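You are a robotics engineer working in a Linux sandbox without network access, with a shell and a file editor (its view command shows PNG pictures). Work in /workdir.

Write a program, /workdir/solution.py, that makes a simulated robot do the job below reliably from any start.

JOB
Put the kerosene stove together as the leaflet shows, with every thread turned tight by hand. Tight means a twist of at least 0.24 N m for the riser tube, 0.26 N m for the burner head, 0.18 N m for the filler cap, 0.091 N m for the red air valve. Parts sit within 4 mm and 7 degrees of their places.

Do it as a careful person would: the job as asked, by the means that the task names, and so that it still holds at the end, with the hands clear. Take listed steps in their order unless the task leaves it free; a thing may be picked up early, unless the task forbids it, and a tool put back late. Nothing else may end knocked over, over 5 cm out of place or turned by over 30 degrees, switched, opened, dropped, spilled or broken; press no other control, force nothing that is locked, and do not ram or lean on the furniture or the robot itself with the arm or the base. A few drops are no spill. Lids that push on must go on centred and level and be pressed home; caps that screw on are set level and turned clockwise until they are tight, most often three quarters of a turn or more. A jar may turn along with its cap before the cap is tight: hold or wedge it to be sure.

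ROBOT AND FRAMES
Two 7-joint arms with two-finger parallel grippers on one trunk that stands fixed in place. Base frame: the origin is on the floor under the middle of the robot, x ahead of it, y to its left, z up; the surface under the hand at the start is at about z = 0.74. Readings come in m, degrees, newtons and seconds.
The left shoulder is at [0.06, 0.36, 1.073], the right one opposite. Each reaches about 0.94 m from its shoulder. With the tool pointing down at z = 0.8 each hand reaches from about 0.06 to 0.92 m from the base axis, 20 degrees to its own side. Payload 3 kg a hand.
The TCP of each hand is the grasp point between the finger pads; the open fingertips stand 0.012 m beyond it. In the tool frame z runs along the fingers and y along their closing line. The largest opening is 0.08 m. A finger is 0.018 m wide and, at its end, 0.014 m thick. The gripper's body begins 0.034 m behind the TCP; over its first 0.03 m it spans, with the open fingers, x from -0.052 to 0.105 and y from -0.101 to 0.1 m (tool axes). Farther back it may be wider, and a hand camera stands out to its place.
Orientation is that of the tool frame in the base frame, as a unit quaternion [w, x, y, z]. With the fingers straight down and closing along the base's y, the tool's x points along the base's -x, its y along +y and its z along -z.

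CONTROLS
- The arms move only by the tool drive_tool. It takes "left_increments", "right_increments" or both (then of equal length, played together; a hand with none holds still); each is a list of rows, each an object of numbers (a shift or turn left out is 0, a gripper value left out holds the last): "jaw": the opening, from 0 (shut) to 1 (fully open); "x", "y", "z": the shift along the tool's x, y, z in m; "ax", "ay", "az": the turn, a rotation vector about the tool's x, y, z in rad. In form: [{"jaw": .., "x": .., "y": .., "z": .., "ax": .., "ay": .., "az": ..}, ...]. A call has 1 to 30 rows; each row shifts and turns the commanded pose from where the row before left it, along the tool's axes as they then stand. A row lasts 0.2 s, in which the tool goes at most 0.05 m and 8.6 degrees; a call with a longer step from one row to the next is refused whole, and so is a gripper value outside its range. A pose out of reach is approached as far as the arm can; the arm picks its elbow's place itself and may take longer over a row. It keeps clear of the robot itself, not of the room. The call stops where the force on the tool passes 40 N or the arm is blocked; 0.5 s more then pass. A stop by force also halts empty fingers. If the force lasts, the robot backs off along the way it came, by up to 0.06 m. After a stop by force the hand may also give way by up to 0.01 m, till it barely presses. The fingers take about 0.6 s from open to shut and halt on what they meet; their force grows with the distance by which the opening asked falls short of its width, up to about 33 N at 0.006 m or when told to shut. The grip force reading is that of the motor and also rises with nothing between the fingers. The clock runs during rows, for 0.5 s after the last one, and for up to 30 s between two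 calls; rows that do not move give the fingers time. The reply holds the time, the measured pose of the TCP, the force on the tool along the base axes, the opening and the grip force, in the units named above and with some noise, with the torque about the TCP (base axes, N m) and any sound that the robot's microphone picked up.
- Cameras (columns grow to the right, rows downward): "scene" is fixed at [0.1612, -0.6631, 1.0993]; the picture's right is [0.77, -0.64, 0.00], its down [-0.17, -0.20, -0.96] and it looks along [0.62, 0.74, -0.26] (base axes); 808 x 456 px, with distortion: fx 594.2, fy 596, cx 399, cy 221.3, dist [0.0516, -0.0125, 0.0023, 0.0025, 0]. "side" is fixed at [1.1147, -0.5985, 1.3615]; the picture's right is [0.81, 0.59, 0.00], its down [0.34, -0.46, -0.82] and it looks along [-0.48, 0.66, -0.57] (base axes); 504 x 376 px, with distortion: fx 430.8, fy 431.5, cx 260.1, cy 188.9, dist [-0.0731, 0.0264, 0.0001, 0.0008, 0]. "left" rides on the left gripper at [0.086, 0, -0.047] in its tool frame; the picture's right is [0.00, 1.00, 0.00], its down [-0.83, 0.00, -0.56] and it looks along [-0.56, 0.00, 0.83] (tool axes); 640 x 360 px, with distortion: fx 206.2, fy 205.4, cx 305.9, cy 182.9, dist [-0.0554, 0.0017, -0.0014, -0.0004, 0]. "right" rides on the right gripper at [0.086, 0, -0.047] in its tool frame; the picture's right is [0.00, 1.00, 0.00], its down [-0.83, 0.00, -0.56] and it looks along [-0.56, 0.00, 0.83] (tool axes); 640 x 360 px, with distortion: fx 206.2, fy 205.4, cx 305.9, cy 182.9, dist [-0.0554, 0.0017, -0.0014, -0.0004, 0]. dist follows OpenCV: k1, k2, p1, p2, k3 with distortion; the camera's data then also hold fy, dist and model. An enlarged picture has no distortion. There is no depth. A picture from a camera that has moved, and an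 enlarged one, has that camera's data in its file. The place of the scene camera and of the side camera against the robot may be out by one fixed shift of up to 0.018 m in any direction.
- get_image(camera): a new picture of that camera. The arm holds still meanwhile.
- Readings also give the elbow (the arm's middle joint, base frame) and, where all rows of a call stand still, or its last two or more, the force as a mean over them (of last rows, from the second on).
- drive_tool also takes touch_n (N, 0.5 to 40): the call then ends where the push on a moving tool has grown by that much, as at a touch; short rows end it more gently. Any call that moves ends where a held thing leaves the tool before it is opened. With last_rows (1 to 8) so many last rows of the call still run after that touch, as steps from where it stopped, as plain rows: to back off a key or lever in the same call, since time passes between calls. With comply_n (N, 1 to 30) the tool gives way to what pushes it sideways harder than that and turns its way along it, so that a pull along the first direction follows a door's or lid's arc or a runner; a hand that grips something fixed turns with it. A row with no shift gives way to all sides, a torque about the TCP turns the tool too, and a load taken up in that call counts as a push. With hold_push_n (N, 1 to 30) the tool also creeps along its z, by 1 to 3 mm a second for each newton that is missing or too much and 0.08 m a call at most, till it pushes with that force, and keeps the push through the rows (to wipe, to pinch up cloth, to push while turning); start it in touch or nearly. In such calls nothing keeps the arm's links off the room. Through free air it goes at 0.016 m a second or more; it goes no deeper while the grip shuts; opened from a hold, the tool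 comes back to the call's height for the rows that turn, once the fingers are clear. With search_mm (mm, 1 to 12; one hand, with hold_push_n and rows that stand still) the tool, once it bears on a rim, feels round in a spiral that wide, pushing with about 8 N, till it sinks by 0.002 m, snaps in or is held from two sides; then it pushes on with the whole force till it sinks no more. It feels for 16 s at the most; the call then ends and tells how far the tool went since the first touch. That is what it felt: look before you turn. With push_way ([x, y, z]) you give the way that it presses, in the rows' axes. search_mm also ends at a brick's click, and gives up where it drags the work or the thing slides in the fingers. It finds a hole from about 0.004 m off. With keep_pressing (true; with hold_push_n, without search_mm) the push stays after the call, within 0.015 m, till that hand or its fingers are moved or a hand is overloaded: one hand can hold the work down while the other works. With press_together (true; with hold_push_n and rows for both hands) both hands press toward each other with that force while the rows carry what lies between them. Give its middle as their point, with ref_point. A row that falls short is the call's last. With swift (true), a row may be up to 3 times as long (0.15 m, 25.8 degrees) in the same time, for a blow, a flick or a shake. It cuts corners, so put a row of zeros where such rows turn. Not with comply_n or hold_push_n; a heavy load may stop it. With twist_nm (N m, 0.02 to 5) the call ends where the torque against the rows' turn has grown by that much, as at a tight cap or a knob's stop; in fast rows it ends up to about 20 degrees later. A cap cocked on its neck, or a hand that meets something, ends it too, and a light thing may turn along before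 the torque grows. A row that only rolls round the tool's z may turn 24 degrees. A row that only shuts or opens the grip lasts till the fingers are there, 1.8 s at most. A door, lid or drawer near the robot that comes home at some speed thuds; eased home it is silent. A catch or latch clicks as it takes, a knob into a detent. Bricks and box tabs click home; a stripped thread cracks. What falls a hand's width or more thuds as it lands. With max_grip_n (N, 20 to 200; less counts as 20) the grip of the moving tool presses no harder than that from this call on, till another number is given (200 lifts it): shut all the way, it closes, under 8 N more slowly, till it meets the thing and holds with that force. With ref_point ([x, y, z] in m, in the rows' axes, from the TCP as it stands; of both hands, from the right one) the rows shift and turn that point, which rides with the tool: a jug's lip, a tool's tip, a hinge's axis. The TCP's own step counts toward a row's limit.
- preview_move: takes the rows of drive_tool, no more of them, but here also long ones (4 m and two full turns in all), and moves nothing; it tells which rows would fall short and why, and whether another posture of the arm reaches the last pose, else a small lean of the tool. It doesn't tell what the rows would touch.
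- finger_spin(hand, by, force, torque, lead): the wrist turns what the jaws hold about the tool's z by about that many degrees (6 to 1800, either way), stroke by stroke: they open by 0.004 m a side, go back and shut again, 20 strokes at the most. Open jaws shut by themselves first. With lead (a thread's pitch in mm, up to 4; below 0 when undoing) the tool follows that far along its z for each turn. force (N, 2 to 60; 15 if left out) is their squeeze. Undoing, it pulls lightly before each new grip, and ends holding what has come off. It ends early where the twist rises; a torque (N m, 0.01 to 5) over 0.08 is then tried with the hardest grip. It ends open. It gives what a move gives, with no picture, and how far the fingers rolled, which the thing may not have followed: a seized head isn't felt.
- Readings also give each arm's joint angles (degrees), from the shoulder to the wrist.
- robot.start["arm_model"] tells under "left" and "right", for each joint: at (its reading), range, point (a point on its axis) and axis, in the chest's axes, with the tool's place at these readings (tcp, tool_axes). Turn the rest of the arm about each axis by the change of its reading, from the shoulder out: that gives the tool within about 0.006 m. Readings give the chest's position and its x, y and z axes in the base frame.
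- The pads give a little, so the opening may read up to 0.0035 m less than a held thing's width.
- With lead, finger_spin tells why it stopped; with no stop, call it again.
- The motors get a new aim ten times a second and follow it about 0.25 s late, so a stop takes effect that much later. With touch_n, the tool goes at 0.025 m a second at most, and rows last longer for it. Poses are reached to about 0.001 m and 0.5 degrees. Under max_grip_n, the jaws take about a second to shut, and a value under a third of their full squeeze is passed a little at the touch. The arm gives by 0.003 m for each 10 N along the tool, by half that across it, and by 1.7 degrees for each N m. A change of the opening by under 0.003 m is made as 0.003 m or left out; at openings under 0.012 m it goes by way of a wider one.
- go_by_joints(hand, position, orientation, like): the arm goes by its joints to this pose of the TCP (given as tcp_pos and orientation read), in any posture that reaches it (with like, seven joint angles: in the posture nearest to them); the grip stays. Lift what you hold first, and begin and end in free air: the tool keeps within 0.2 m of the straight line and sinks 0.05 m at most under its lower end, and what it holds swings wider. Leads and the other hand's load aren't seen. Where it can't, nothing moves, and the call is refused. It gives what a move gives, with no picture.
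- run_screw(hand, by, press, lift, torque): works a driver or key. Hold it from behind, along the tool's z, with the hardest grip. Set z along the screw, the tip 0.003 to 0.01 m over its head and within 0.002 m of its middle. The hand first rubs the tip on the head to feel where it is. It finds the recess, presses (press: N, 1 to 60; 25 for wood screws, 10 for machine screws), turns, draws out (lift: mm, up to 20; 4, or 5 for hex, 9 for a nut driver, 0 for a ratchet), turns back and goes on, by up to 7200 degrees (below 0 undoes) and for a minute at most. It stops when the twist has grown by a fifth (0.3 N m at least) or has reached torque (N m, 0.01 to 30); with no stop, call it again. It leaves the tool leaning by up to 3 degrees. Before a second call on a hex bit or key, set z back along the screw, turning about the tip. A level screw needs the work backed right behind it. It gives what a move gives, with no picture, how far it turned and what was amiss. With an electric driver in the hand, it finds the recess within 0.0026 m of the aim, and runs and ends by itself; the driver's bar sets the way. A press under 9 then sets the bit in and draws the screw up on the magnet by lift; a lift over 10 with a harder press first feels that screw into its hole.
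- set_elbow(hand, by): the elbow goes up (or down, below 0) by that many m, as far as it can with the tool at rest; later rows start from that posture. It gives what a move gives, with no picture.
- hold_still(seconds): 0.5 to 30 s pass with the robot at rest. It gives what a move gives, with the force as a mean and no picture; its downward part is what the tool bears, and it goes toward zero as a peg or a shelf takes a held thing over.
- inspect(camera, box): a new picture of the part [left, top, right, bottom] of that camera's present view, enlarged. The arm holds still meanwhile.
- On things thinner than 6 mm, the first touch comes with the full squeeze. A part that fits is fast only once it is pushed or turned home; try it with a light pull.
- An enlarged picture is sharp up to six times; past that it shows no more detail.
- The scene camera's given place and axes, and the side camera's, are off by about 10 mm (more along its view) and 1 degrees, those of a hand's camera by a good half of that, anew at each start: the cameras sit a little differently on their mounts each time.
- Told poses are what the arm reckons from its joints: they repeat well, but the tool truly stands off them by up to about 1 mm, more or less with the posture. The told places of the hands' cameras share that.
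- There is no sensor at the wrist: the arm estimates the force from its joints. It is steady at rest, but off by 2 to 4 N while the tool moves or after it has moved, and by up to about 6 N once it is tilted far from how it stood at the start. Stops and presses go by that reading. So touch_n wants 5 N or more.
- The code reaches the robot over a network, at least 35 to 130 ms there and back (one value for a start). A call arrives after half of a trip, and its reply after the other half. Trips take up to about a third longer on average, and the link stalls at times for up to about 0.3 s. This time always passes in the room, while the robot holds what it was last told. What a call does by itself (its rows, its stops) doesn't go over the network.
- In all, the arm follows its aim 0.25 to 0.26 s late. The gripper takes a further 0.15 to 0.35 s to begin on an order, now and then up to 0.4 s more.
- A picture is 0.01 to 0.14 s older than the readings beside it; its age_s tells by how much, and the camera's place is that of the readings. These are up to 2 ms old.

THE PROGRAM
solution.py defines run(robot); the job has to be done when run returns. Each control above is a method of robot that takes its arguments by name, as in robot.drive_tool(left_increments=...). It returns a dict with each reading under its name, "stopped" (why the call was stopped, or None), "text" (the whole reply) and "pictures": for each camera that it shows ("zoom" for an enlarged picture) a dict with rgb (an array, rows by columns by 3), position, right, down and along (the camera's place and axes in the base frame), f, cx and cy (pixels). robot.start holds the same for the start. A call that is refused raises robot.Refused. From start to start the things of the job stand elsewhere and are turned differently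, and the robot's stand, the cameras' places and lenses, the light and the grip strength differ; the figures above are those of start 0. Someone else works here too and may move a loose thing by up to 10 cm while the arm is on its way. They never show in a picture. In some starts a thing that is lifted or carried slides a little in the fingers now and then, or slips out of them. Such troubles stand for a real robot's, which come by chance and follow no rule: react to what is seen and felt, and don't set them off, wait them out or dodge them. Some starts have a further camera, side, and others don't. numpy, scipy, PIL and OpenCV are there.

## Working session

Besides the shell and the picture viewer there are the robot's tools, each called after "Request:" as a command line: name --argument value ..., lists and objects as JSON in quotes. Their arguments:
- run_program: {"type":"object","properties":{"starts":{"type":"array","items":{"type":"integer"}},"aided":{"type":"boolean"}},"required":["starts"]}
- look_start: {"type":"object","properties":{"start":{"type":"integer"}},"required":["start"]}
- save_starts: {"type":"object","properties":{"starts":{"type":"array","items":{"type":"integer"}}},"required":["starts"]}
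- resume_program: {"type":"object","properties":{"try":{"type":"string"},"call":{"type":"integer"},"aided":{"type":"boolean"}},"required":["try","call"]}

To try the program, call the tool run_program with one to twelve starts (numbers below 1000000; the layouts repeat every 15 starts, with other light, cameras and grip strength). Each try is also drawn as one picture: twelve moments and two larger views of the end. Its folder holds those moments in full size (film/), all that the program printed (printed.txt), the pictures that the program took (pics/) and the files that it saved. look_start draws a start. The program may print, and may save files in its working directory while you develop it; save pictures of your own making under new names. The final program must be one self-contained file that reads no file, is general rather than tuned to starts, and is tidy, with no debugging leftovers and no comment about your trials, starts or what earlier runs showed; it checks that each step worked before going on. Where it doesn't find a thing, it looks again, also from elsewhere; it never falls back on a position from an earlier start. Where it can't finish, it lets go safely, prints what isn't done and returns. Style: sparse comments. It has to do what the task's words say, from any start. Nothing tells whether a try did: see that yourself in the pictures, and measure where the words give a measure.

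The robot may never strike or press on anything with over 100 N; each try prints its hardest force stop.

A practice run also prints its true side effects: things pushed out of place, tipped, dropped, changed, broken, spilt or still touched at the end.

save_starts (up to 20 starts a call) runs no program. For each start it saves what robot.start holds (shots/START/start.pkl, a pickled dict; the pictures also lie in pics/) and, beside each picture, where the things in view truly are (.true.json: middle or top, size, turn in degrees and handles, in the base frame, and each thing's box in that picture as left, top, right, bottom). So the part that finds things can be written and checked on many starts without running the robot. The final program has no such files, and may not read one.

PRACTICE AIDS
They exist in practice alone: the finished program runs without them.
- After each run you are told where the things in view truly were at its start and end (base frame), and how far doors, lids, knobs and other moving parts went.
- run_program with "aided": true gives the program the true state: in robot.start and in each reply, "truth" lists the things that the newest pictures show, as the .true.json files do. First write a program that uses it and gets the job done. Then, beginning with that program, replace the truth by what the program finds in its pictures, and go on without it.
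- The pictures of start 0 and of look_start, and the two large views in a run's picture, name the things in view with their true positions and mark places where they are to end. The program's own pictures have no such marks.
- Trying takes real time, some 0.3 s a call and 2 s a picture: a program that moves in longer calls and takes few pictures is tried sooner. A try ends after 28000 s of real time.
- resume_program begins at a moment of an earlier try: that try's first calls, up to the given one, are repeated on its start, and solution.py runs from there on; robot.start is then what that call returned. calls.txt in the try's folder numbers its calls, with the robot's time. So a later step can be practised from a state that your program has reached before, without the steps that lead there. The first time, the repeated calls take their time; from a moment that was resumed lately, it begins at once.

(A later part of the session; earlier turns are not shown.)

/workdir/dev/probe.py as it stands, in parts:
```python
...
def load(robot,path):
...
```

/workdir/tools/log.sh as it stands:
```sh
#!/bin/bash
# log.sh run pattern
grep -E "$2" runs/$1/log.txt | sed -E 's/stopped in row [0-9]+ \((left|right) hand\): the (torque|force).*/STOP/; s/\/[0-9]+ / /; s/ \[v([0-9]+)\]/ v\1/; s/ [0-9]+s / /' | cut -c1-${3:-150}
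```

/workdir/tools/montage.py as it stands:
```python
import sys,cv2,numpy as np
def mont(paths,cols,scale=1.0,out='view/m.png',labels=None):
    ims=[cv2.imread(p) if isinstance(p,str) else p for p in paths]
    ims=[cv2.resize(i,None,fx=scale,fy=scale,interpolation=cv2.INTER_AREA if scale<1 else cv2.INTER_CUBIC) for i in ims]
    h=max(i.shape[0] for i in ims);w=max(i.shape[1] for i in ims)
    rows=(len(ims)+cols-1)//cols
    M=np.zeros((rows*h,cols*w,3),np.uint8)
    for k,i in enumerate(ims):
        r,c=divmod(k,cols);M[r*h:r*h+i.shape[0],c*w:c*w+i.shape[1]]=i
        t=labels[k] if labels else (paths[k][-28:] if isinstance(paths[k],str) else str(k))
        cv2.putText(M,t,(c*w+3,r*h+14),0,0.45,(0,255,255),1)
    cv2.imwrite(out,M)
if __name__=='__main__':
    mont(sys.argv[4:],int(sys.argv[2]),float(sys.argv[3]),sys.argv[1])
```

Request:
run_program --starts '[87,88,89,90,91,92,93,94,95,96,97,98]' --aided true

```text
start 87: the program ran to its end; ended at 2037 s after 1199 calls; force stops 0; side effects: none; picture: runs/032_start87/film.png
truly, at the start (base frame, m): stove tank middle [0.663, -0.159, 0.798], turned 96.0 degrees; fuel strainer middle [0.711, -0.03, 0.751], turned -63.0 degrees; pump plunger middle [0.805, -0.156, 0.772], turned -23.0 degrees; copper spirit cup middle [0.587, -0.34, 0.746], turned 98.0 degrees; inner flame cap middle [0.878, -0.097, 0.747], turned 131.0 degrees; outer flame cap middle [0.686, -0.405, 0.753], turned 26.0 degrees; wind guard middle [0.697, -0.56, 0.757], turned -79.0 degrees; stove leg middle [0.819, -0.293, 0.828], turned -90.0 degrees; stove leg middle [0.819, -0.338, 0.828], turned -90.0 degrees; stove leg middle [0.819, -0.383, 0.828], turned -90.0 degrees; pan ring middle [0.697, 0.257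, 0.747], turned 79.0 degrees; filler cap middle [0.617, 0.062, 0.756], turned -1.0 degrees; red air valve middle [0.826, 0.122, 0.746], turned 100.0 degrees; riser tube middle [0.663, -0.323, 0.753], turned 152.0 degrees; burner head middle [0.956, -0.391, 0.77], turned -49.0 degrees
truly, at the end (base frame, m): stove tank middle [0.663, -0.16, 0.798], turned 96.0 degrees; fuel strainer middle [0.685, -0.205, 0.837], turned 2.0 degrees; pump plunger middle [0.689, -0.084, 0.85], turned 161.0 degrees; copper spirit cup middle [0.655, -0.161, 0.86], turned 124.0 degrees; inner flame cap middle [0.655, -0.161, 0.915], turned -107.0 degrees; outer flame cap middle [0.654, -0.161, 0.915], turned 92.0 degrees; wind guard middle [0.654, -0.16, 0.907], turned 17.0 degrees; stove leg middle [0.603, -0.09, 0.868], turned 84.0 degrees; stove leg middle [0.617, -0.241, 0.868], turned 105.0 degrees; stove leg middle [0.742, -0.153, 0.868], turned 99.0 degrees; pan ring middle [0.667, -0.159, 0.947], turned 95.0 degrees; filler cap middle [0.686, -0.205, 0.845], turned 24.0 degrees; red air valve middle [0.686, -0.205, 0.861], turned 89.0 degrees; riser tube middle [0.654, -0.161, 0.849], turned -149.0 degrees; burner head middle [0.654, -0.161, 0.887], turned -98.0 degrees
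Mishap: the grip on the inner flame cap failed.
Mishap: something on the table has moved.
Mishap: the strainer is not where it should be.
The stove is put together.

start 88: the program ran to its end; ended at 1763 s after 1069 calls; force stops 0; side effects: none; picture: runs/032_start88/film.png
truly, at the start (base frame, m): stove tank middle [0.729, 0.013, 0.798], turned -1.0 degrees; fuel strainer middle [0.594, 0.378, 0.751], turned -62.0 degrees; pump plunger middle [0.884, -0.054, 0.772], turned 16.0 degrees; copper spirit cup middle [0.591, -0.031, 0.746], turned -172.0 degrees; inner flame cap middle [0.716, -0.119, 0.747], turned 173.0 degrees; outer flame cap middle [0.923, -0.265, 0.753], turned -26.0 degrees; wind guard middle [0.634, -0.299, 0.757], turned -151.0 degrees; stove leg middle [0.82, -0.195, 0.828], turned -90.0 degrees; stove leg middle [0.82, -0.24, 0.828], turned -90.0 degrees; stove leg middle [0.82, -0.285, 0.828], turned -90.0 degrees; pan ring middle [0.811, 0.255, 0.747], turned -28.0 degrees; filler cap middle [0.65, 0.33, 0.756], turned -34.0 degrees; red air valve middle [0.602, 0.238, 0.746], turned -28.0 degrees; riser tube middle [0.604, -0.193, 0.753], turned 109.0 degrees; burner head middle [0.743, -0.299, 0.77], turned 151.0 degrees
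truly, at the end (base frame, m): stove tank middle [0.727, -0.004, 0.798], turned -17.0 degrees; fuel strainer middle [0.678, -0.008, 0.837], turned 72.0 degrees; pump plunger middle [0.787, -0.056, 0.85], turned -45.0 degrees; copper spirit cup middle [0.729, 0.005, 0.86], turned 149.0 degrees; inner flame cap middle [0.731, 0.004, 0.915], turned -157.0 degrees; outer flame cap middle [0.729, 0.005, 0.915], turned -56.0 degrees; wind guard middle [0.73, 0.004, 0.907], turned -168.0 degrees; stove leg middle [0.815, 0.025, 0.868], turned -14.0 degrees; stove leg middle [0.669, 0.069, 0.868], turned -29.0 degrees; stove leg middle [0.704, -0.08, 0.868], turned -29.0 degrees; pan ring middle [0.722, 0.013, 0.947], turned -137.0 degrees; filler cap middle [0.677, -0.008, 0.845], turned 30.0 degrees; red air valve middle [0.677, -0.008, 0.861], turned 42.0 degrees; riser tube middle [0.73, 0.004, 0.849], turned 73.0 degrees; burner head middle [0.73, 0.004, 0.887], turned 102.0 degrees
The stove is put together.

start 89: the program ran to its end; ended at 1828 s after 1096 calls; force stops 0; side effects: none; picture: runs/032_start89/film.png
truly, at the start (base frame, m): stove tank middle [0.745, 0.126, 0.798], turned 167.0 degrees; fuel strainer middle [0.568, 0.196, 0.751], turned 146.0 degrees; pump plunger middle [0.822, -0.014, 0.772], turned -56.0 degrees; copper spirit cup middle [0.76, -0.025, 0.746], turned 10.0 degrees; inner flame cap middle [0.638, -0.192, 0.747], turned -145.0 degrees; outer flame cap middle [0.609, -0.032, 0.753], turned 50.0 degrees; wind guard middle [0.664, -0.283, 0.757], turned -98.0 degrees; stove leg middle [0.82, -0.095, 0.828], turned -90.0 degrees; stove leg middle [0.82, -0.14, 0.828], turned -90.0 degrees; stove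 leg middle [0.82, -0.185, 0.828], turned -90.0 degrees; pan ring middle [0.799, 0.359, 0.747], turned -92.0 degrees; filler cap middle [0.728, 0.521, 0.756], turned -38.0 degrees; red air valve middle [0.622, 0.319, 0.746], turned -82.0 degrees; riser tube middle [0.716, -0.213, 0.753], turned -150.0 degrees; burner head middle [0.879, -0.329, 0.764], turned 123.0 degrees; parts block middle [0.82, -0.195, 0.753], turned -90.0 degrees
truly, at the end (base frame, m): stove tank middle [0.747, 0.125, 0.798], turned 167.0 degrees; fuel strainer middle [0.796, 0.133, 0.837], turned -32.0 degrees; pump plunger middle [0.683, 0.173, 0.85], turned -88.0 degrees; copper spirit cup middle [0.746, 0.116, 0.86], turned -175.0 degrees; inner flame cap middle [0.745, 0.116, 0.915], turned -142.0 degrees; outer flame cap middle [0.746, 0.116, 0.915], turned -144.0 degrees; wind guard middle [0.746, 0.116, 0.907], turned 114.0 degrees; stove leg middle [0.662, 0.09, 0.868], turned -45.0 degrees; stove leg middle [0.81, 0.057, 0.868], turned 0.0 degrees; stove leg middle [0.764, 0.203, 0.868], turned -163.0 degrees; pan ring middle [0.754, 0.108, 0.947], turned 47.0 degrees; filler cap middle [0.797, 0.133, 0.845], turned 110.0 degrees; red air valve middle [0.797, 0.133, 0.861], turned -30.0 degrees; riser tube middle [0.745, 0.117, 0.849], turned -91.0 degrees; burner head middle [0.745, 0.117, 0.887], turned -135.0 degrees
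Mishap: the grip on the spirit cup failed.
Mishap: something on the table has moved.
The stove is put together.

start 90: the program ran to its end; ended at 1892 s after 1130 calls; force stops 0; side effects: none; picture: runs/032_start90/film.png
truly, at the start (base frame, m): stove tank middle [0.661, 0.035, 0.798], turned 9.0 degrees; fuel strainer middle [0.607, 0.347, 0.751], turned -23.0 degrees; pump plunger middle [0.926, -0.201, 0.772], turned -29.0 degrees; copper spirit cup middle [0.837, -0.081, 0.746], turned -127.0 degrees; inner flame cap middle [0.748, -0.201, 0.747], turned -142.0 degrees; outer flame cap middle [0.806, 0.092, 0.753], turned 67.0 degrees; wind guard middle [0.655, -0.272, 0.757], turned 46.0 degrees; stove leg middle [0.822, -0.173, 0.828], turned -90.0 degrees; stove leg middle [0.822, -0.218, 0.828], turned -90.0 degrees; stove leg middle [0.822, -0.263, 0.828], turned -90.0 degrees; pan ring middle [0.771, 0.266, 0.747], turned 103.0 degrees; filler cap middle [0.748, 0.417, 0.756], turned -87.0 degrees; red air valve middle [0.598, 0.395, 0.746], turned 83.0 degrees; riser tube middle [0.66, -0.126, 0.753], turned 138.0 degrees; burner head middle [0.639, -0.362, 0.77], turned 11.0 degrees
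truly, at the end (base frame, m): stove tank middle [0.661, 0.035, 0.798], turned 9.0 degrees; fuel strainer middle [0.618, 0.01, 0.837], turned 46.0 degrees; pump plunger middle [0.738, 0.013, 0.85], turned -14.0 degrees; copper spirit cup middle [0.66, 0.044, 0.86], turned 122.0 degrees; inner flame cap middle [0.66, 0.044, 0.915], turned -118.0 degrees; outer flame cap middle [0.659, 0.044, 0.915], turned -149.0 degrees; wind guard middle [0.659, 0.044, 0.907], turned -125.0 degrees; stove leg middle [0.728, 0.098, 0.868], turned -22.0 degrees; stove leg middle [0.577, 0.075, 0.868], turned -5.0 degrees; stove leg middle [0.673, -0.044, 0.868], turned -5.0 degrees; pan ring middle [0.661, 0.032, 0.947], turned 9.0 degrees; filler cap middle [0.617, 0.01, 0.845], turned 71.0 degrees; red air valve middle [0.617, 0.01, 0.861], turned 94.0 degrees; riser tube middle [0.659, 0.043, 0.849], turned 97.0 degrees; burner head middle [0.659, 0.043, 0.887], turned -171.0 degrees
Mishap: the grip on the riser tube failed.
Mishap: something on the table has moved.
The stove is put together.

start 91: the program ran to its end; ended at 1907 s after 1166 calls; force stops 0; side effects: none; picture: runs/032_start91/film.png
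truly, at the start (base frame, m): stove tank middle [0.673, -0.028, 0.798], turned -6.0 degrees; fuel strainer middle [0.662, 0.118, 0.751], turned 45.0 degrees; pump plunger middle [0.837, -0.446, 0.772], turned -157.0 degrees; copper spirit cup middle [0.816, -0.045, 0.746], turned -155.0 degrees; inner flame cap middle [0.586, -0.222, 0.747], turned 35.0 degrees; outer flame cap middle [0.655, -0.267, 0.753], turned 172.0 degrees; wind guard middle [0.73, -0.197, 0.757], turned 87.0 degrees; stove leg middle [0.812, -0.214, 0.828], turned -91.0 degrees; stove leg middle [0.811, -0.259, 0.828], turned -91.0 degrees; stove leg middle [0.81, -0.304, 0.828], turned -91.0 degrees; pan ring middle [0.78, 0.297, 0.747], turned -47.0 degrees; filler cap middle [0.813, 0.041, 0.756], turned 152.0 degrees; red air valve middle [0.806, 0.119, 0.746], turned -84.0 degrees; riser tube middle [0.595, -0.277, 0.753], turned -106.0 degrees; burner head middle [0.862, -0.147, 0.77], turned 82.0 degrees; parts block middle [0.81, -0.314, 0.753], turned -91.0 degrees
truly, at the end (base frame, m): stove tank middle [0.676, -0.015, 0.798], turned 9.0 degrees; fuel strainer middle [0.633, -0.04, 0.837], turned -172.0 degrees; pump plunger middle [0.753, -0.036, 0.85], turned 139.0 degrees; copper spirit cup middle [0.675, -0.006, 0.86], turned 44.0 degrees; inner flame cap middle [0.675, -0.006, 0.915], turned 104.0 degrees; outer flame cap middle [0.676, -0.006, 0.915], turned 17.0 degrees; wind guard middle [0.676, -0.006, 0.907], turned 126.0 degrees; stove leg middle [0.743, 0.049, 0.868], turned -3.0 degrees; stove leg middle [0.592, 0.026, 0.868], turned -3.0 degrees; stove leg middle [0.688, -0.093, 0.868], turned -4.0 degrees; pan ring middle [0.664, -0.001, 0.947], turned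 -111.0 degrees; filler cap middle [0.633, -0.04, 0.845], turned -107.0 degrees; red air valve middle [0.633, -0.04, 0.861], turned 127.0 degrees; riser tube middle [0.675, -0.006, 0.849], turned 130.0 degrees; burner head middle [0.675, -0.006, 0.887], turned 78.0 degrees
The stove is put together.

start 92: the program ran to its end; ended at 1609 s after 972 calls; force stops 0; side effects: none; picture: runs/032_start92/film.png
truly, at the start (base frame, m): stove tank middle [0.701, 0.05, 0.798], turned -90.0 degrees; fuel strainer middle [0.77, 0.179, 0.751], turned -147.0 degrees; pump plunger middle [0.656, -0.107, 0.772], turned 53.0 degrees; copper spirit cup middle [0.73, -0.184, 0.746], turned -166.0 degrees; inner flame cap middle [0.764, -0.252, 0.747], turned 66.0 degrees; outer flame cap middle [0.762, -0.081, 0.753], turned -53.0 degrees; wind guard middle [0.848, -0.368, 0.757], turned -40.0 degrees; stove leg middle [0.876, -0.079, 0.828], turned -99.0 degrees; stove leg middle [0.868, -0.124, 0.828], turned -99.0 degrees; stove leg middle [0.861, -0.168, 0.828], turned -99.0 degrees; pan ring middle [0.777, 0.476, 0.747], turned 71.0 degrees; filler cap middle [0.632, 0.214, 0.756], turned -179.0 degrees; red air valve middle [0.841, 0.201, 0.746], turned -77.0 degrees; riser tube middle [0.581, 0.202, 0.753], turned -111.0 degrees; burner head middle [0.652, -0.229, 0.77], turned 1.0 degrees; parts block middle [0.86, -0.178, 0.753], turned -99.0 degrees
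truly, at the end (base frame, m): stove tank middle [0.699, 0.05, 0.798], turned -90.0 degrees; fuel strainer middle [0.681, 0.096, 0.837], turned 94.0 degrees; pump plunger middle [0.667, -0.023, 0.85], turned -111.0 degrees; copper spirit cup middle [0.709, 0.051, 0.86], turned 144.0 degrees; inner flame cap middle [0.708, 0.05, 0.915], turned -83.0 degrees; outer flame cap middle [0.708, 0.05, 0.915], turned -38.0 degrees; wind guard middle [0.708, 0.051, 0.907], turned -55.0 degrees; stove leg middle [0.753, -0.026, 0.868], turned -1.0 degrees; stove leg middle [0.751, 0.127, 0.868], turned -61.0 degrees; stove leg middle [0.62, 0.05, 0.868], turned -134.0 degrees; pan ring middle [0.695, 0.051, 0.947], turned -90.0 degrees; filler cap middle [0.681, 0.097, 0.845], turned 118.0 degrees; red air valve middle [0.681, 0.097, 0.861], turned 14.0 degrees; riser tube middle [0.708, 0.05, 0.849], turned -85.0 degrees; burner head middle [0.708, 0.05, 0.887], turned 147.0 degrees
Mishap: the outer flame cap is not to be seen down on its seat.
The stove is put together.

start 93: the program ran to its end; ended at 1857 s after 1108 calls; force stops 0; side effects: none; picture: runs/032_start93/film.png
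truly, at the start (base frame, m): stove tank middle [0.812, 0.168, 0.798], turned -13.0 degrees; fuel strainer middle [0.62, 0.251, 0.751], turned -51.0 degrees; pump plunger middle [0.861, 0.006, 0.772], turned -130.0 degrees; copper spirit cup middle [0.616, -0.074, 0.746], turned -108.0 degrees; inner flame cap middle [0.819, -0.404, 0.747], turned -100.0 degrees; outer flame cap middle [0.627, 0.007, 0.753], turned 139.0 degrees; wind guard middle [0.734, -0.061, 0.757], turned -43.0 degrees; stove leg middle [0.82, -0.095, 0.828], turned -90.0 degrees; stove leg middle [0.82, -0.14, 0.828], turned -90.0 degrees; stove leg middle [0.82, -0.185, 0.828], turned -90.0 degrees; pan ring middle [0.78, 0.454, 0.747], turned 43.0 degrees; filler cap middle [0.674, 0.068, 0.756], turned 174.0 degrees; red air valve middle [0.602, 0.097, 0.746], turned 92.0 degrees; riser tube middle [0.709, -0.297, 0.753], turned -180.0 degrees; burner head middle [0.9, -0.12, 0.77], turned -82.0 degrees; parts block middle [0.82, -0.195, 0.753], turned -90.0 degrees
truly, at the end (base frame, m): stove tank middle [0.777, 0.171, 0.798], turned -48.0 degrees; fuel strainer middle [0.733, 0.193, 0.837], turned 66.0 degrees; pump plunger middle [0.801, 0.095, 0.85], turned -152.0 degrees; copper spirit cup middle [0.784, 0.178, 0.86], turned -43.0 degrees; inner flame cap middle [0.784, 0.177, 0.915], turned -151.0 degrees; outer flame cap middle [0.783, 0.177, 0.915], turned 28.0 degrees; wind guard middle [0.784, 0.177, 0.907], turned -65.0 degrees; stove leg middle [0.867, 0.15, 0.868], turned -14.0 degrees; stove leg middle [0.765, 0.263, 0.868], turned 178.0 degrees; stove leg middle [0.719, 0.118, 0.868], turned 166.0 degrees; pan ring middle [0.775, 0.17, 0.947], turned -48.0 degrees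; filler cap middle [0.732, 0.194, 0.845], turned -166.0 degrees; red air valve middle [0.732, 0.194, 0.861], turned 24.0 degrees; riser tube middle [0.784, 0.177, 0.849], turned -168.0 degrees; burner head middle [0.784, 0.177, 0.887], turned -73.0 degrees
Mishap: the outer flame cap slipped out of the fingers.
Mishap: the wind guard slipped out of the fingers.
The stove is put together.

start 94: the program ran to its end; ended at 1757 s after 1055 calls; force stops 0; side effects: none; picture: runs/032_start94/film.png
truly, at the start (base frame, m): stove tank middle [0.661, 0.106, 0.798], turned -89.0 degrees; fuel strainer middle [0.696, 0.362, 0.751], turned -28.0 degrees; pump plunger middle [0.729, -0.266, 0.772], turned 8.0 degrees; copper spirit cup middle [0.726, -0.36, 0.746], turned 50.0 degrees; inner flame cap middle [0.661, -0.077, 0.747], turned 74.0 degrees; outer flame cap middle [0.842, 0.198, 0.753], turned 95.0 degrees; wind guard middle [0.591, -0.221, 0.757], turned 178.0 degrees; stove leg middle [0.841, -0.105, 0.828], turned -98.0 degrees; stove leg middle [0.834, -0.149, 0.828], turned -98.0 degrees; stove leg middle [0.828, -0.194, 0.828], turned -98.0 degrees; pan ring middle [0.849, 0.457, 0.747], turned -66.0 degrees; filler cap middle [0.845, 0.13, 0.756], turned -2.0 degrees; red air valve middle [0.694, 0.259, 0.746], turned -124.0 degrees; riser tube middle [0.659, -0.134, 0.753], turned -48.0 degrees; burner head middle [0.883, 0.003, 0.77], turned 129.0 degrees
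truly, at the end (base frame, m): stove tank middle [0.648, 0.055, 0.798], turned -123.0 degrees; fuel strainer middle [0.658, 0.104, 0.837], turned -121.0 degrees; pump plunger middle [0.581, 0.011, 0.85], turned -80.0 degrees; copper spirit cup middle [0.656, 0.05, 0.86], turned 75.0 degrees; inner flame cap middle [0.655, 0.05, 0.915], turned 41.0 degrees; outer flame cap middle [0.655, 0.049, 0.915], turned 33.0 degrees; wind guard middle [0.656, 0.05, 0.907], turned -95.0 degrees; stove leg middle [0.652, -0.038, 0.868], turned 60.0 degrees; stove leg middle [0.734, 0.091, 0.868], turned -47.0 degrees; stove leg middle [0.581, 0.098, 0.868], turned -80.0 degrees; pan ring middle [0.666, 0.056, 0.947], turned 117.0 degrees; filler cap middle [0.658, 0.104, 0.845], turned -104.0 degrees; red air valve middle [0.658, 0.104, 0.861], turned -19.0 degrees; riser tube middle [0.655, 0.05, 0.849], turned -47.0 degrees; burner head middle [0.655, 0.05, 0.887], turned -78.0 degrees
The stove is put together.

start 95: the program ran to its end; ended at 1867 s after 1125 calls; force stops 0; side effects: none; picture: runs/032_start95/film.png
truly, at the start (base frame, m): stove tank middle [0.69, -0.044, 0.798], turned -2.0 degrees; fuel strainer middle [0.642, 0.355, 0.751], turned 36.0 degrees; pump plunger middle [0.706, -0.397, 0.772], turned -104.0 degrees; copper spirit cup middle [0.59, -0.198, 0.746], turned -43.0 degrees; inner flame cap middle [0.807, -0.16, 0.747], turned -90.0 degrees; outer flame cap middle [0.906, -0.117, 0.753], turned 154.0 degrees; wind guard middle [0.61, -0.391, 0.757], turned 68.0 degrees; stove leg middle [0.8, -0.238, 0.828], turned -93.0 degrees; stove leg middle [0.797, -0.283, 0.828], turned -93.0 degrees; stove leg middle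 [0.795, -0.327, 0.828], turned -93.0 degrees; pan ring middle [0.836, 0.348, 0.747], turned -11.0 degrees; filler cap middle [0.861, 0.035, 0.756], turned -93.0 degrees; red air valve middle [0.567, 0.336, 0.746], turned -75.0 degrees; riser tube middle [0.715, -0.27, 0.753], turned 10.0 degrees; burner head middle [0.804, -0.481, 0.77], turned 79.0 degrees
truly, at the end (base frame, m): stove tank middle [0.667, -0.054, 0.798], turned -52.0 degrees; fuel strainer middle [0.625, -0.028, 0.837], turned 103.0 degrees; pump plunger middle [0.686, -0.132, 0.85], turned -171.0 degrees; copper spirit cup middle [0.675, -0.049, 0.86], turned -146.0 degrees; inner flame cap middle [0.675, -0.048, 0.915], turned -82.0 degrees; outer flame cap middle [0.675, -0.049, 0.915], turned -78.0 degrees; wind guard middle [0.674, -0.049, 0.907], turned 16.0 degrees; stove leg middle [0.756, -0.082, 0.868], turned -64.0 degrees; stove leg middle [0.662, 0.039, 0.868], turned -64.0 degrees; stove leg middle [0.605, -0.103, 0.868], turned -64.0 degrees; pan ring middle [0.665, -0.056, 0.947], turned -52.0 degrees; filler cap middle [0.624, -0.028, 0.845], turned -130.0 degrees; red air valve middle [0.624, -0.028, 0.861], turned 81.0 degrees; riser tube middle [0.674, -0.048, 0.849], turned -41.0 degrees; burner head middle [0.674, -0.048, 0.887], turned 8.0 degrees
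The stove is put together.

start 96: the program ran to its end; ended at 1799 s after 1062 calls; force stops 0; side effects: none; picture: runs/032_start96/film.png
truly, at the start (base frame, m): stove tank middle [0.618, 0.041, 0.796], turned 164.0 degrees; fuel strainer middle [0.599, 0.281, 0.751], turned 13.0 degrees; pump plunger middle [0.951, -0.335, 0.772], turned -61.0 degrees; copper spirit cup middle [0.607, -0.37, 0.746], turned 113.0 degrees; inner flame cap middle [0.837, 0.069, 0.747], turned -143.0 degrees; outer flame cap middle [0.706, -0.185, 0.753], turned 36.0 degrees; wind guard middle [0.603, -0.226, 0.757], turned 114.0 degrees; stove leg middle [0.792, -0.077, 0.828], turned -68.0 degrees; stove leg middle [0.809, -0.119, 0.828], turned -68.0 degrees; stove leg middle [0.826, -0.161, 0.828], turned -68.0 degrees; pan ring middle [0.75, 0.283, 0.747], turned 86.0 degrees; filler cap middle [0.832, 0.134, 0.756], turned 59.0 degrees; red air valve middle [0.617, 0.42, 0.746], turned 97.0 degrees; riser tube middle [0.701, -0.271, 0.753], turned -52.0 degrees; burner head middle [0.841, -0.357, 0.77], turned 75.0 degrees
truly, at the end (base frame, m): stove tank middle [0.699, 0.043, 0.798], turned 164.0 degrees; fuel strainer middle [0.749, 0.047, 0.837], turned -93.0 degrees; pump plunger middle [0.639, 0.095, 0.85], turned -101.0 degrees; copper spirit cup middle [0.697, 0.035, 0.86], turned 149.0 degrees; inner flame cap middle [0.696, 0.035, 0.915], turned 35.0 degrees; outer flame cap middle [0.697, 0.035, 0.915], turned -160.0 degrees; wind guard middle [0.697, 0.035, 0.907], turned 127.0 degrees; stove leg middle [0.612, 0.013, 0.868], turned 163.0 degrees; stove leg middle [0.758, -0.029, 0.868], turned 165.0 degrees; stove leg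 middle [0.721, 0.119, 0.868], turned 13.0 degrees; pan ring middle [0.701, 0.046, 0.947], turned 164.0 degrees; filler cap middle [0.749, 0.048, 0.845], turned -10.0 degrees; red air valve middle [0.749, 0.048, 0.861], turned -27.0 degrees; riser tube middle [0.697, 0.035, 0.849], turned -120.0 degrees; burner head middle [0.697, 0.035, 0.887], turned -145.0 degrees
The stove is put together.

start 97: the program ran to its end; ended at 1968 s after 1183 calls; force stops 0; side effects: none; picture: runs/032_start97/film.png
truly, at the start (base frame, m): stove tank middle [0.751, 0.192, 0.798], turned 175.0 degrees; fuel strainer middle [0.621, 0.173, 0.751], turned -176.0 degrees; pump plunger middle [0.694, 0.054, 0.772], turned -77.0 degrees; copper spirit cup middle [0.724, -0.234, 0.746], turned 177.0 degrees; inner flame cap middle [0.629, 0.02, 0.747], turned -93.0 degrees; outer flame cap middle [0.707, -0.029, 0.753], turned 59.0 degrees; wind guard middle [0.637, -0.188, 0.757], turned 128.0 degrees; stove leg middle [0.82, 0.005, 0.828], turned -90.0 degrees; stove leg middle [0.82, -0.04, 0.828], turned -90.0 degrees; stove leg middle [0.82, -0.085, 0.828], turned -90.0 degrees; pan ring middle [0.764, 0.432, 0.747], turned -95.0 degrees; filler cap middle [0.688, 0.597, 0.756], turned 112.0 degrees; red air valve middle [0.639, 0.486, 0.746], turned 78.0 degrees; riser tube middle [0.601, 0.245, 0.753], turned 53.0 degrees; burner head middle [0.919, -0.111, 0.77], turned 116.0 degrees; parts block middle [0.82, -0.095, 0.753], turned -90.0 degrees
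truly, at the end (base frame, m): stove tank middle [0.709, 0.101, 0.798], turned 160.0 degrees; fuel strainer middle [0.759, 0.101, 0.837], turned -152.0 degrees; pump plunger middle [0.652, 0.157, 0.85], turned 72.0 degrees; copper spirit cup middle [0.706, 0.092, 0.86], turned -105.0 degrees; inner flame cap middle [0.707, 0.093, 0.915], turned -22.0 degrees; outer flame cap middle [0.707, 0.092, 0.915], turned 24.0 degrees; wind guard middle [0.707, 0.092, 0.907], turned 93.0 degrees; stove leg middle [0.619, 0.077, 0.868], turned -17.0 degrees; stove leg middle [0.763, 0.025, 0.868], turned -58.0 degrees; stove leg middle [0.736, 0.176, 0.868], turned -13.0 degrees; pan ring middle [0.713, 0.084, 0.947], turned 41.0 degrees; filler cap middle [0.759, 0.102, 0.845], turned -133.0 degrees; red air valve middle [0.759, 0.102, 0.861], turned -22.0 degrees; riser tube middle [0.706, 0.093, 0.849], turned -36.0 degrees; burner head middle [0.706, 0.093, 0.887], turned -110.0 degrees
Mishap: the block cannot be moved aside.
Mishap: the block cannot be moved aside.
Mishap: the block cannot be moved aside.
Mishap: the block cannot be moved aside.
Mishap: the block cannot be moved aside.
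Mishap: the block cannot be moved aside.
The block is not back in its place.
The stove is put together.

start 98: the program ran to its end; ended at 1950 s after 1136 calls; force stops 0; side effects: none; picture: runs/032_start98/film.png
truly, at the start (base frame, m): stove tank middle [0.8, 0.077, 0.798], turned -177.0 degrees; fuel strainer middle [0.576, -0.018, 0.751], turned -105.0 degrees; pump plunger middle [0.919, -0.319, 0.772], turned 53.0 degrees; copper spirit cup middle [0.656, -0.027, 0.746], turned 35.0 degrees; inner flame cap middle [0.636, 0.165, 0.747], turned -48.0 degrees; outer flame cap middle [0.605, -0.211, 0.753], turned -51.0 degrees; wind guard middle [0.893, -0.232, 0.757], turned -74.0 degrees; stove leg middle [0.725, -0.138, 0.828], turned -97.0 degrees; stove leg middle [0.72, -0.183, 0.828], turned -97.0 degrees; stove leg middle [0.714, -0.228, 0.828], turned -97.0 degrees; pan ring middle [0.772, 0.4, 0.747], turned 16.0 degrees; filler cap middle [0.657, 0.229, 0.756], turned 45.0 degrees; red air valve middle [0.591, 0.336, 0.746], turned -16.0 degrees; riser tube middle [0.725, 0.206, 0.753], turned 176.0 degrees; burner head middle [0.87, -0.104, 0.77], turned -99.0 degrees; parts block middle [0.713, -0.237, 0.753], turned -97.0 degrees
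truly, at the end (base frame, m): stove tank middle [0.719, 0.0, 0.798], turned -144.0 degrees; fuel strainer middle [0.746, 0.041, 0.837], turned -144.0 degrees; pump plunger middle [0.64, -0.016, 0.85], turned -53.0 degrees; copper spirit cup middle [0.724, -0.007, 0.86], turned 19.0 degrees; inner flame cap middle [0.724, -0.008, 0.915], turned 18.0 degrees; outer flame cap middle [0.723, -0.008, 0.915], turned 136.0 degrees; wind guard middle [0.724, -0.008, 0.907], turned -68.0 degrees; stove leg middle [0.687, -0.088, 0.868], turned -81.0 degrees; stove leg middle [0.811, 0.001, 0.868], turned -10.0 degrees; stove leg middle [0.673, 0.064, 0.868], turned -156.0 degrees; pan ring middle [0.719, -0.019, 0.947], turned -24.0 degrees; filler cap middle [0.746, 0.041, 0.845], turned -67.0 degrees; red air valve middle [0.746, 0.041, 0.861], turned -11.0 degrees; riser tube middle [0.724, -0.008, 0.849], turned 126.0 degrees; burner head middle [0.724, -0.008, 0.887], turned 8.0 degrees
The stove is put together.
```

```bash
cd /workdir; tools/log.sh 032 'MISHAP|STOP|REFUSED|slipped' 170
```

```text
grep: runs/032/log.txt: No such file or directory
```

```bash
cd /workdir; grep -n "shift\|MISHAP\|make way\|measure block\|lifted\|dragged \|CHECKPOINT" runs/032_start97/log.txt | grep -v "dragged?" | cut -c1-190 | head -70
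```

```text
1:#0 0s/0 CHECKPOINT calibrate 
3:#7 5s/10 CHECKPOINT calibrate 
5:#14 11s/21 CHECKPOINT survey 
23:#54 93s/293 CHECKPOINT prepare 
26:#65 112s/403 make way riser tube ['tank'] 
27:#65 112s/412 shift tank [750.49 184.3 ] [705.49 94.3 ] -15 ['plunger', 'inner flame cap'] 
46:#140 271s/658 lifted 0.7386264193108838 0.561373580689084 [-0.4 0.3 -15.9] 
47:#141 275s/665 dragged [-0.35 -0.02 8.24] [-0.5 -0.4 -15.2] 
56:#174 327s/748 make way burner head ['block'] 
57:#174 327s/751 shift block [822.81 -93.37] [852.81 41.63] -15 [] 
59:#187 366s/782 measure block 0.71 0.86 [-1.95 -2.34 1.82] [820.82 -95.61 740.59] [v13]
62:#194 376s/796 lifted -0.04650059004118745 0.04650059004118745 [-1.3 -1.3 -0.6] 
63:#195 384s/812 dragged [0.28 0.9 2.12] [0.4 -0.6 3.1] 
64:#201 390s/822 measure block 0.72 0.86 [-0.09 -0.14 0.55] [853.58 42.77 740.55] [v14]
72:#229 430s/880 shift block [853.58 42.77] [822.81 -93.37] 15 [] 
74:#237 442s/894 measure block 0.76 0.88 [-0.06 0.99 0.03] [853.5 43.69 740.58] [v18]
77:#245 453s/911 lifted -0.17593067679744223 0.5759306767973982 [-1.5 0. 1.2] 
78:#246 460s/931 dragged [0.26 -0.18 1.55] [-1.2 3.5 1.5] 
79:#252 466s/940 measure block 0.75 0.88 [0.19 -0.18 0.58] [824.43 -93.91 740.58] [v19]
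80:#252 466s/958 CHECKPOINT return_block 
81:#252 466s/958 CHECKPOINT carry_out strainer 
91:#287 533s/1035 CHECKPOINT return_block 
92:#287 533s/1035 CHECKPOINT carry_out filler cap 
101:#323 596s/1111 CHECKPOINT tighten filler cap 
140:#435 767s/1398 CHECKPOINT return_block 
141:#435 767s/1398 CHECKPOINT carry_out air valve 
151:#465 830s/1490 CHECKPOINT tighten air valve 
184:#559 981s/1714 CHECKPOINT return_block 
185:#559 981s/1714 CHECKPOINT carry_out plunger 
196:#602 1052s/1814 CHECKPOINT return_block 
197:#602 1052s/1814 CHECKPOINT carry_out riser tube 
206:#638 1111s/1897 CHECKPOINT tighten riser tube 
237:#720 1243s/2155 CHECKPOINT return_block 
238:#720 1243s/2155 CHECKPOINT carry_out spirit cup 
248:#759 1305s/2230 CHECKPOINT return_block 
249:#759 1305s/2230 CHECKPOINT carry_out burner head 
258:#790 1351s/2285 CHECKPOINT tighten burner head 
293:#891 1512s/2563 CHECKPOINT return_block 
294:#891 1512s/2563 CHECKPOINT carry_out inner flame cap 
304:#930 1566s/2620 CHECKPOINT return_block 
305:#930 1566s/2620 CHECKPOINT carry_out outer flame cap 
315:#972 1634s/2706 CHECKPOINT return_block 
316:#972 1634s/2706 CHECKPOINT carry_out wind guard 
326:#1015 1703s/2802 CHECKPOINT return_block 
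327:#1015 1703s/2802 CHECKPOINT carry_out leg 1 
339:#1061 1775s/2919 CHECKPOINT return_block 
340:#1061 1775s/2920 MISHAP the block cannot be moved aside 
341:#1061 1775s/2920 CHECKPOINT carry_out leg 2 
351:#1100 1834s/3026 CHECKPOINT return_block 
352:#1100 1834s/3027 MISHAP the block cannot be moved aside 
353:#1100 1834s/3027 CHECKPOINT carry_out leg 3 
363:#1140 1896s/3125 CHECKPOINT return_block 
364:#1140 1896s/3126 MISHAP the block cannot be moved aside 
365:#1140 1896s/3126 CHECKPOINT carry_out pan ring 
375:#1178 1960s/3196 CHECKPOINT return_block 
376:#1178 1960s/3197 MISHAP the block cannot be moved aside 
377:#1178 1960s/3197 MISHAP the block cannot be moved aside 
378:#1178 1960s/3198 MISHAP the block cannot be moved aside 
379:#1178 1960s/3198 CHECKPOINT park 
```

```bash
cd /workdir; sed -n 326,341p runs/032_start97/log.txt | cut -c1-220; for s in 87 88 89 90 91 92 93 94 95 96 97 98; do echo "== $s"; grep -n -B3 "MISHAP" runs/032_start$s/log.txt | grep -v "block cannot\|CHECKPOINT" | cut -c1-200; done | head -90
```

```text
#1015 1703s/2802 CHECKPOINT return_block 
#1015 1703s/2802 CHECKPOINT carry_out leg 1 
#1015 1703s/2802 take leg 1 left 0.64 pitch -20 [1.09 0. 139.01] lean 20 20 goal [619.67 76.71 787.04] 0 
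#1029 1727s/2829 measure leg 1 0.5 0.9 [4.59 4.32 0.11] [824.64 4.96 747.39] [v122]
#1034 1738s/2838 at grasp [-0.23 -0.64 0.22] [-1.6 -0.6 1.1] 
#1037 1742s/2842 gripped 9.1 9.2 31.6 [-0.8 0.2 -0.3] 
#1046 1752s/2863 in hand leg 1 0.46 0.46 [-0.24 0.52 -1.01] [-0.24 -0.3 -0.08] [v123]
#1048 1752s/2868 gone block [v124]
#1049 1752s/2871 blob [865.66 -100.32] 8722 ('block', 1.83, ([851.92, -90.55, 753.03]), 0) 
#1049 1752s/2873 tank 0.6 [0.56 1.06 0.95] [-0.27 0.07 0.19] [706.99 93.36 740.3 ] [v125]
#1054 1763s/2884 above [0.47 0.55 -0.03] [1.1 -1.2 -2.8] 
#1056 1770s/2909 inserted -0.3 [0.3 0.54 -0.34] [-0.8 -0.5 0.6] 
#1061 1775s/2919 fitted leg 1 0.58 0.69 [-1.05 -1.09 -0.88] 0.9 [v126]
#1061 1775s/2919 CHECKPOINT return_block 
#1061 1775s/2920 MISHAP the block cannot be moved aside 
#1061 1775s/2920 CHECKPOINT carry_out leg 2 
== 87
61-#181 364s/737 measure inner flame cap 0.6 0.75 [-1.46 0.52 1.12] [877.59 -97.08 740.28] [v12]
62-#183 368s/740 at grasp [-0.5 -0.32 0.23] [1.9 0.7 -0.1] 
63-#188 374s/745 gripped 0.0 21.0 24.5 [0.8 0.7 -1.3] 
64:#191 378s/748 MISHAP the grip on the inner flame cap failed 
--
67-#198 385s/778 take inner flame cap right 3.11 pitch -40 [2.06 0. 21.05] lean 40 40 goal [615. -600. 740.] 0 
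68-#204 410s/798 gone inner flame cap [v14]
69-#205 410s/800 blob [720.25 -113.22] 365 None 
70:#205 410s/800 MISHAP something on the table has moved 
--
76-#219 435s/846 take strainer right 0.75 pitch -10 [0.56 0. 23.65] lean 9 10 goal [686.01 -203.23 825.91] 0 
77-#227 461s/867 measure strainer 0.77 0.3 [0.21 0.22 0.39] [711.3 -28.7 740.83] [v16]
78:#227 461s/867 MISHAP the strainer is not where it should be 
== 88
== 89
218-#635 1066s/1949 measure spirit cup 0.61 0.88 [-0.25 3.81 1.23] [760.23 -24.86 740.45] [v71]
219-#637 1070s/1952 at grasp [0.69 -0.38 -0.4 ] [-0.4 -2. 2.4] 
220-#640 1074s/1956 gripped 0.0 50.2 29.0 [-1.1 -2. 0. ] 
221:#643 1078s/1959 MISHAP the grip on the spirit cup failed 
222-#643 1078s/1959 take spirit cup right 1.74 pitch 10 [-0.56 0. 18.65] lean 10 10 goal [743.58 115.82 855.08] 0 
223-#650 1090s/1969 gone spirit cup [v72]
224-#651 1090s/1972 blob [734.45 -95.8 ] 11362 ('spirit cup', 1.89, ([734.37, -93.12, 745.98]), 0) 
225:#651 1090s/1972 MISHAP something on the table has moved 
== 90
174-#502 880s/1584 measure riser tube 0.59 0.81 [-0.67 2.84 -0.75] [650.19 -179.21 752.71] [v55]
175-#506 887s/1588 at grasp [-0.44 0.04 -0.82] [0.4 2.3 -1.5] 
176-#508 890s/1590 gripped 0.0 25.8 22.5 [-0.5 1.7 -1.1] 
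177:#511 893s/1593 MISHAP the grip on the riser tube failed 
178-#511 893s/1593 take riser tube left 1.63 pitch 40 [-5.06 0. 20.15] lean 50 40 goal [659.76 43.31 833.76] 0 
179-#516 898s/1596 gone riser tube [v56]
180-#517 898s/1599 blob [709.2 -191.25] 1413 ('riser tube', 1.78, ([702.24, -189.38, 753.03]), 90) 
181:#517 898s/1599 MISHAP something on the table has moved 
== 91
== 92
267-#777 1319s/2364 above [0.1 0.32 0.36] [1.7 0.3 1.3] 
268-#779 1326s/2378 inserted 0.4 [-0.12 -0.38 0.41] [2.6 1.4 -0.1] 
269-#784 1331s/2384 fitted outer flame cap 0.46 0.27 [0.46 -0.65 5.04] 1.1 [v99]
270:#784 1331s/2384 MISHAP the outer flame cap is not to be seen down on its seat 
== 93
283-#849 1425s/2474 gripped 38.4 39.4 33.4 [-0.7 -0.9 2. ] 
284-#851 1428s/2478 STOP drive_tool stopped in row 7 (left hand): the held thing left the tool; the commanded pose is now the measured one 
285-#852 1429s/2479 slipped outer flame cap 0.0 
286:#852 1429s/2479 MISHAP the outer flame cap slipped out of the fingers 
--
303-#901 1513s/2573 gripped 56.1 57.4 33.0 [0.1 0.9 1.8] 
304-#905 1519s/2580 STOP go_by_joints stopped (left hand): the held thing left the tool; the commanded pose is now the measured one heard: thud 
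305-#906 1521s/2581 slipped wind guard 0.0 
306:#906 1521s/2581 MISHAP the wind guard slipped out of the fingers 
== 94
== 95
== 96
== 97
337-#1056 1770s/2909 inserted -0.3 [0.3 0.54 -0.34] [-0.8 -0.5 0.6] 
338-#1061 1775s/2919 fitted leg 1 0.58 0.69 [-1.05 -1.09 -0.88] 0.9 [v126]
--
349-#1095 1829s/3011 inserted 0.6 [0.4 1.36 0.62] [-4. -2.1 9. ] 
350-#1100 1834s/3026 fitted leg 2 0.7 0.55 [-0.42 -0.04 0.33] 0.5 [v130]
--
361-#1135 1890s/3117 inserted 1.0 [0.21 0.02 0.99] [-2.2 0. 1.8] 
362-#1140 1896s/3125 fitted leg 3 0.73 0.69 [0.19 -0.65 -0.25] 0.3 [v134]
--
373-#1173 1955s/3190 inserted 0.9 [-0.51 -0.41 0.93] [-1.3 -0.6 -3.6] 
374-#1178 1960s/3196 fitted pan ring 0.72 0.83 [1.13 -0.16 0.12] 0.5 [v138]
== 98
```

```bash
cd /workdir; sed -n 341,346p runs/032_start97/log.txt | cut -c1-200; sed -n 270,276p runs/032_start92/log.txt | cut -c1-200; python3 tools/montage.py view/m1.png 2 1 runs/032_start97/v/124.jpg runs/032_start92/v/99.jpg runs/032_start87/v/16.jpg runs/032_start92/v/101.jpg
```

```text
#1061 1775s/2920 CHECKPOINT carry_out leg 2 
#1061 1775s/2920 take leg 2 right 0.62 pitch 20 [-1.09 0. 139.01] lean 20 20 goal [764.12 26.11 787.81] 0 
#1074 1798s/2943 measure leg 2 0.72 0.8 [-6.59 -0.44 0.73] [835.81 -39.14 747.28] [v127]
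#1076 1803s/2947 at grasp [-0.36 0.07 0.38] [-3.1 -0.8 1.8] 
#1077 1804s/2949 gripped 9.3 9.2 31.4 [-3.2 -0.2 2.4] 
#1085 1811s/2967 in hand leg 2 0.66 0.65 [-1.17 -0.51 -0.16] [0.15 -0.7 -0.05] [v128]
#784 1331s/2384 MISHAP the outer flame cap is not to be seen down on its seat 
#792 1338s/2392 tank 0.6 [0.68 0.94 0.37] [-0.05 0.05 0.05] [709.48 51.73 740.32] [v100]
#793 1338s/2394 fitted outer flame cap 0.67 0.47 [0.68 -0.64 0.2 ] 0.1 [v101]
#794 1338s/2395 fitted outer flame cap 0.66 0.58 [0.69 -0.64 0.19] 0.1 [v102]
#794 1338s/2395 CHECKPOINT return_block 
#794 1338s/2395 CHECKPOINT carry_out wind guard 
#794 1338s/2396 take wind guard right 0.32 pitch 0 [0. 0. 28.] lean 0 0 goal [709.2 51.51 891.22] 0 
```

View /workdir/view/m1.png

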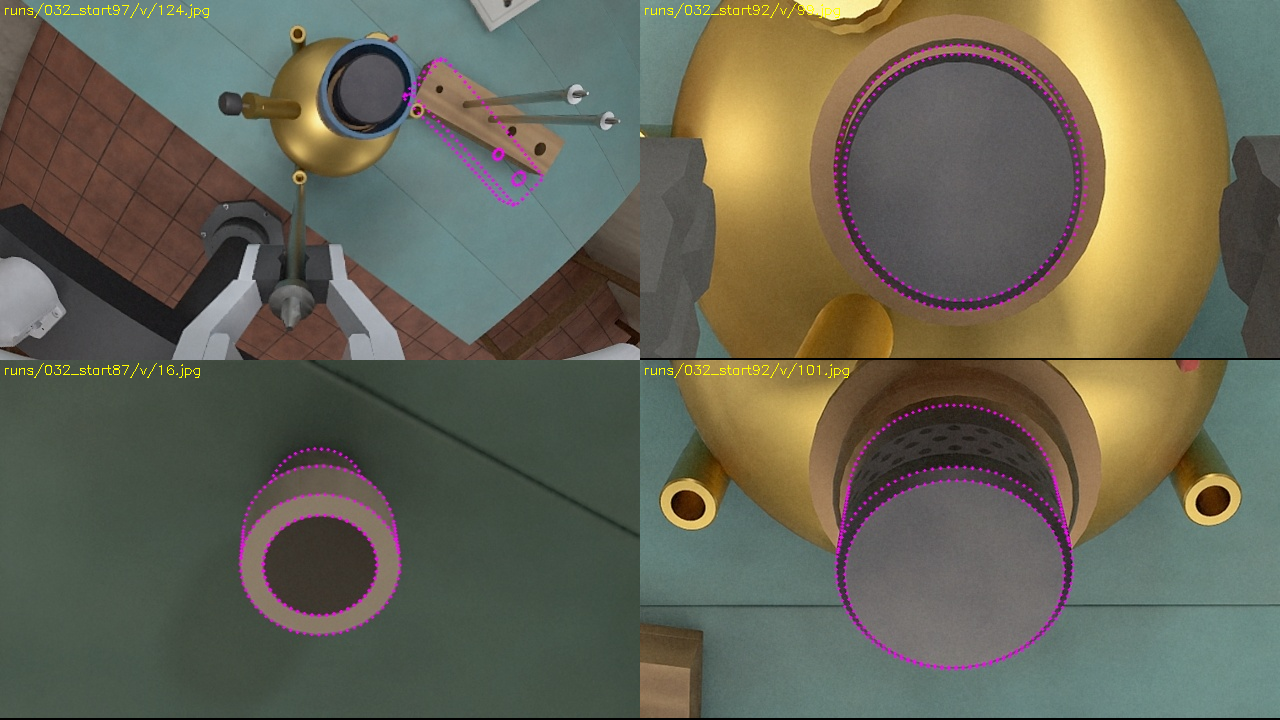

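```bash
cd /workdir; awk '{ if ($0 ~ /17[0-5][0-9]\.[0-9]+/) print }' runs/032_start97/calls.txt | cut -c1-170 | head -50; ls runs/032_start97/pics | awk -F_ '$1>1020 && $1<1090' | grep png | tr '\n' ' '
```

```text
1012 1700.2 s drive_tool
1013 1701.7 s drive_tool
1014 1702.8 s drive_tool
1015 1702.9 s inspect
1016 1704.7 s go_by_joints
1017 1706.5 s go_by_joints
1018 1708.4 s go_by_joints
1019 1710.2 s go_by_joints
1020 1710.9 s go_by_joints
1021 1713.7 s go_by_joints
1022 1715.6 s go_by_joints
1023 1717.5 s go_by_joints
1024 1723.9 s drive_tool
1025 1724.7 s go_by_joints
1026 1725.8 s drive_tool
1027 1726.9 s drive_tool
1028 1727.0 s get_image
1029 1727.1 s inspect
1030 1733.0 s drive_tool
1031 1734.2 s drive_tool
1032 1735.3 s drive_tool
1033 1736.5 s drive_tool
1034 1738.4 s drive_tool
1035 1739.5 s drive_tool
1036 1740.7 s drive_tool
1037 1742.0 s drive_tool
1038 1742.8 s drive_tool
1039 1745.1 s drive_tool
1040 1746.2 s go_by_joints
1041 1748.1 s go_by_joints
1042 1749.9 s go_by_joints
1043 1750.7 s go_by_joints
1044 1751.8 s drive_tool
1045 1751.9 s inspect
1046 1751.9 s inspect
1047 1754.6 s inspect
1048 1754.6 s get_image
1049 1754.9 s inspect
1050 1758.2 s drive_tool
1051 1759.3 s drive_tool
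1021_left.png 1033_zoom.png 1045_right.png 1046_zoom.png 1062_zoom.png 1063_zoom.png 1064_right.png 1077_zoom.png 
```

```bash
cd /workdir; ls runs/032_start97/pics | grep png | tail -32 | tr '\n' ' '; for f in runs/032_start97/pics/11[0-3]*.json; do echo $f $(python3 -c "import json,sys; d=json.load(open('$f')); print(d if isinstance(d,dict) and 0 else '')"); done | head -0
```

```text
837_zoom.png 838_right.png 854_zoom.png 855_right.png 856_zoom.png 865_zoom.png 866_right.png 867_zoom.png 877_zoom.png 878_right.png 879_zoom.png 888_zoom.png 889_right.png 890_zoom.png 897_zoom.png 898_right.png 899_zoom.png 908_zoom.png 909_right.png 910_zoom.png 926_zoom.png 927_right.png 928_zoom.png 947_zoom.png 948_right.png 949_zoom.png 958_right.png 959_zoom.png 976_zoom.png 977_zoom.png 978_right.png 991_zoom.png 
```

```bash
cd /workdir; ls runs/032_start97/pics | grep png | sort -n | tail -36 | tr '\n' ' '; echo; ls runs/032_start97/film
```

```text
1021_left.png 1033_zoom.png 1045_right.png 1046_zoom.png 1062_zoom.png 1063_zoom.png 1064_right.png 1077_zoom.png 1090_left.png 1091_zoom.png 1108_zoom.png 1109_zoom.png 1110_zoom.png 1111_left.png 1112_zoom.png 1124_zoom.png 1136_right.png 1137_zoom.png 1147_zoom.png 1148_zoom.png 1149_zoom.png 1150_right.png 1163_zoom.png 1171_right.png 1172_zoom.png 1189_zoom.png 1190_zoom.png 1191_zoom.png 1192_right.png 1204_zoom.png 1216_left.png 1217_zoom.png 1232_zoom.png 1233_zoom.png 1234_left.png 1243_zoom.png 
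00_0s.png
01_54s.png
02_96s.png
03_194s.png
04_309s.png
05_483s.png
06_662s.png
07_917s.png
08_1134s.png
09_1411s.png
10_1656s.png
11_1968s.png
```

```bash
cd /workdir; P=runs/032_start97/pics; python3 tools/montage.py view/m1.png 2 1 $P/1090_left.png $P/1091_zoom.png $P/1108_zoom.png $P/1111_left.png
```

```text
(no output)
```

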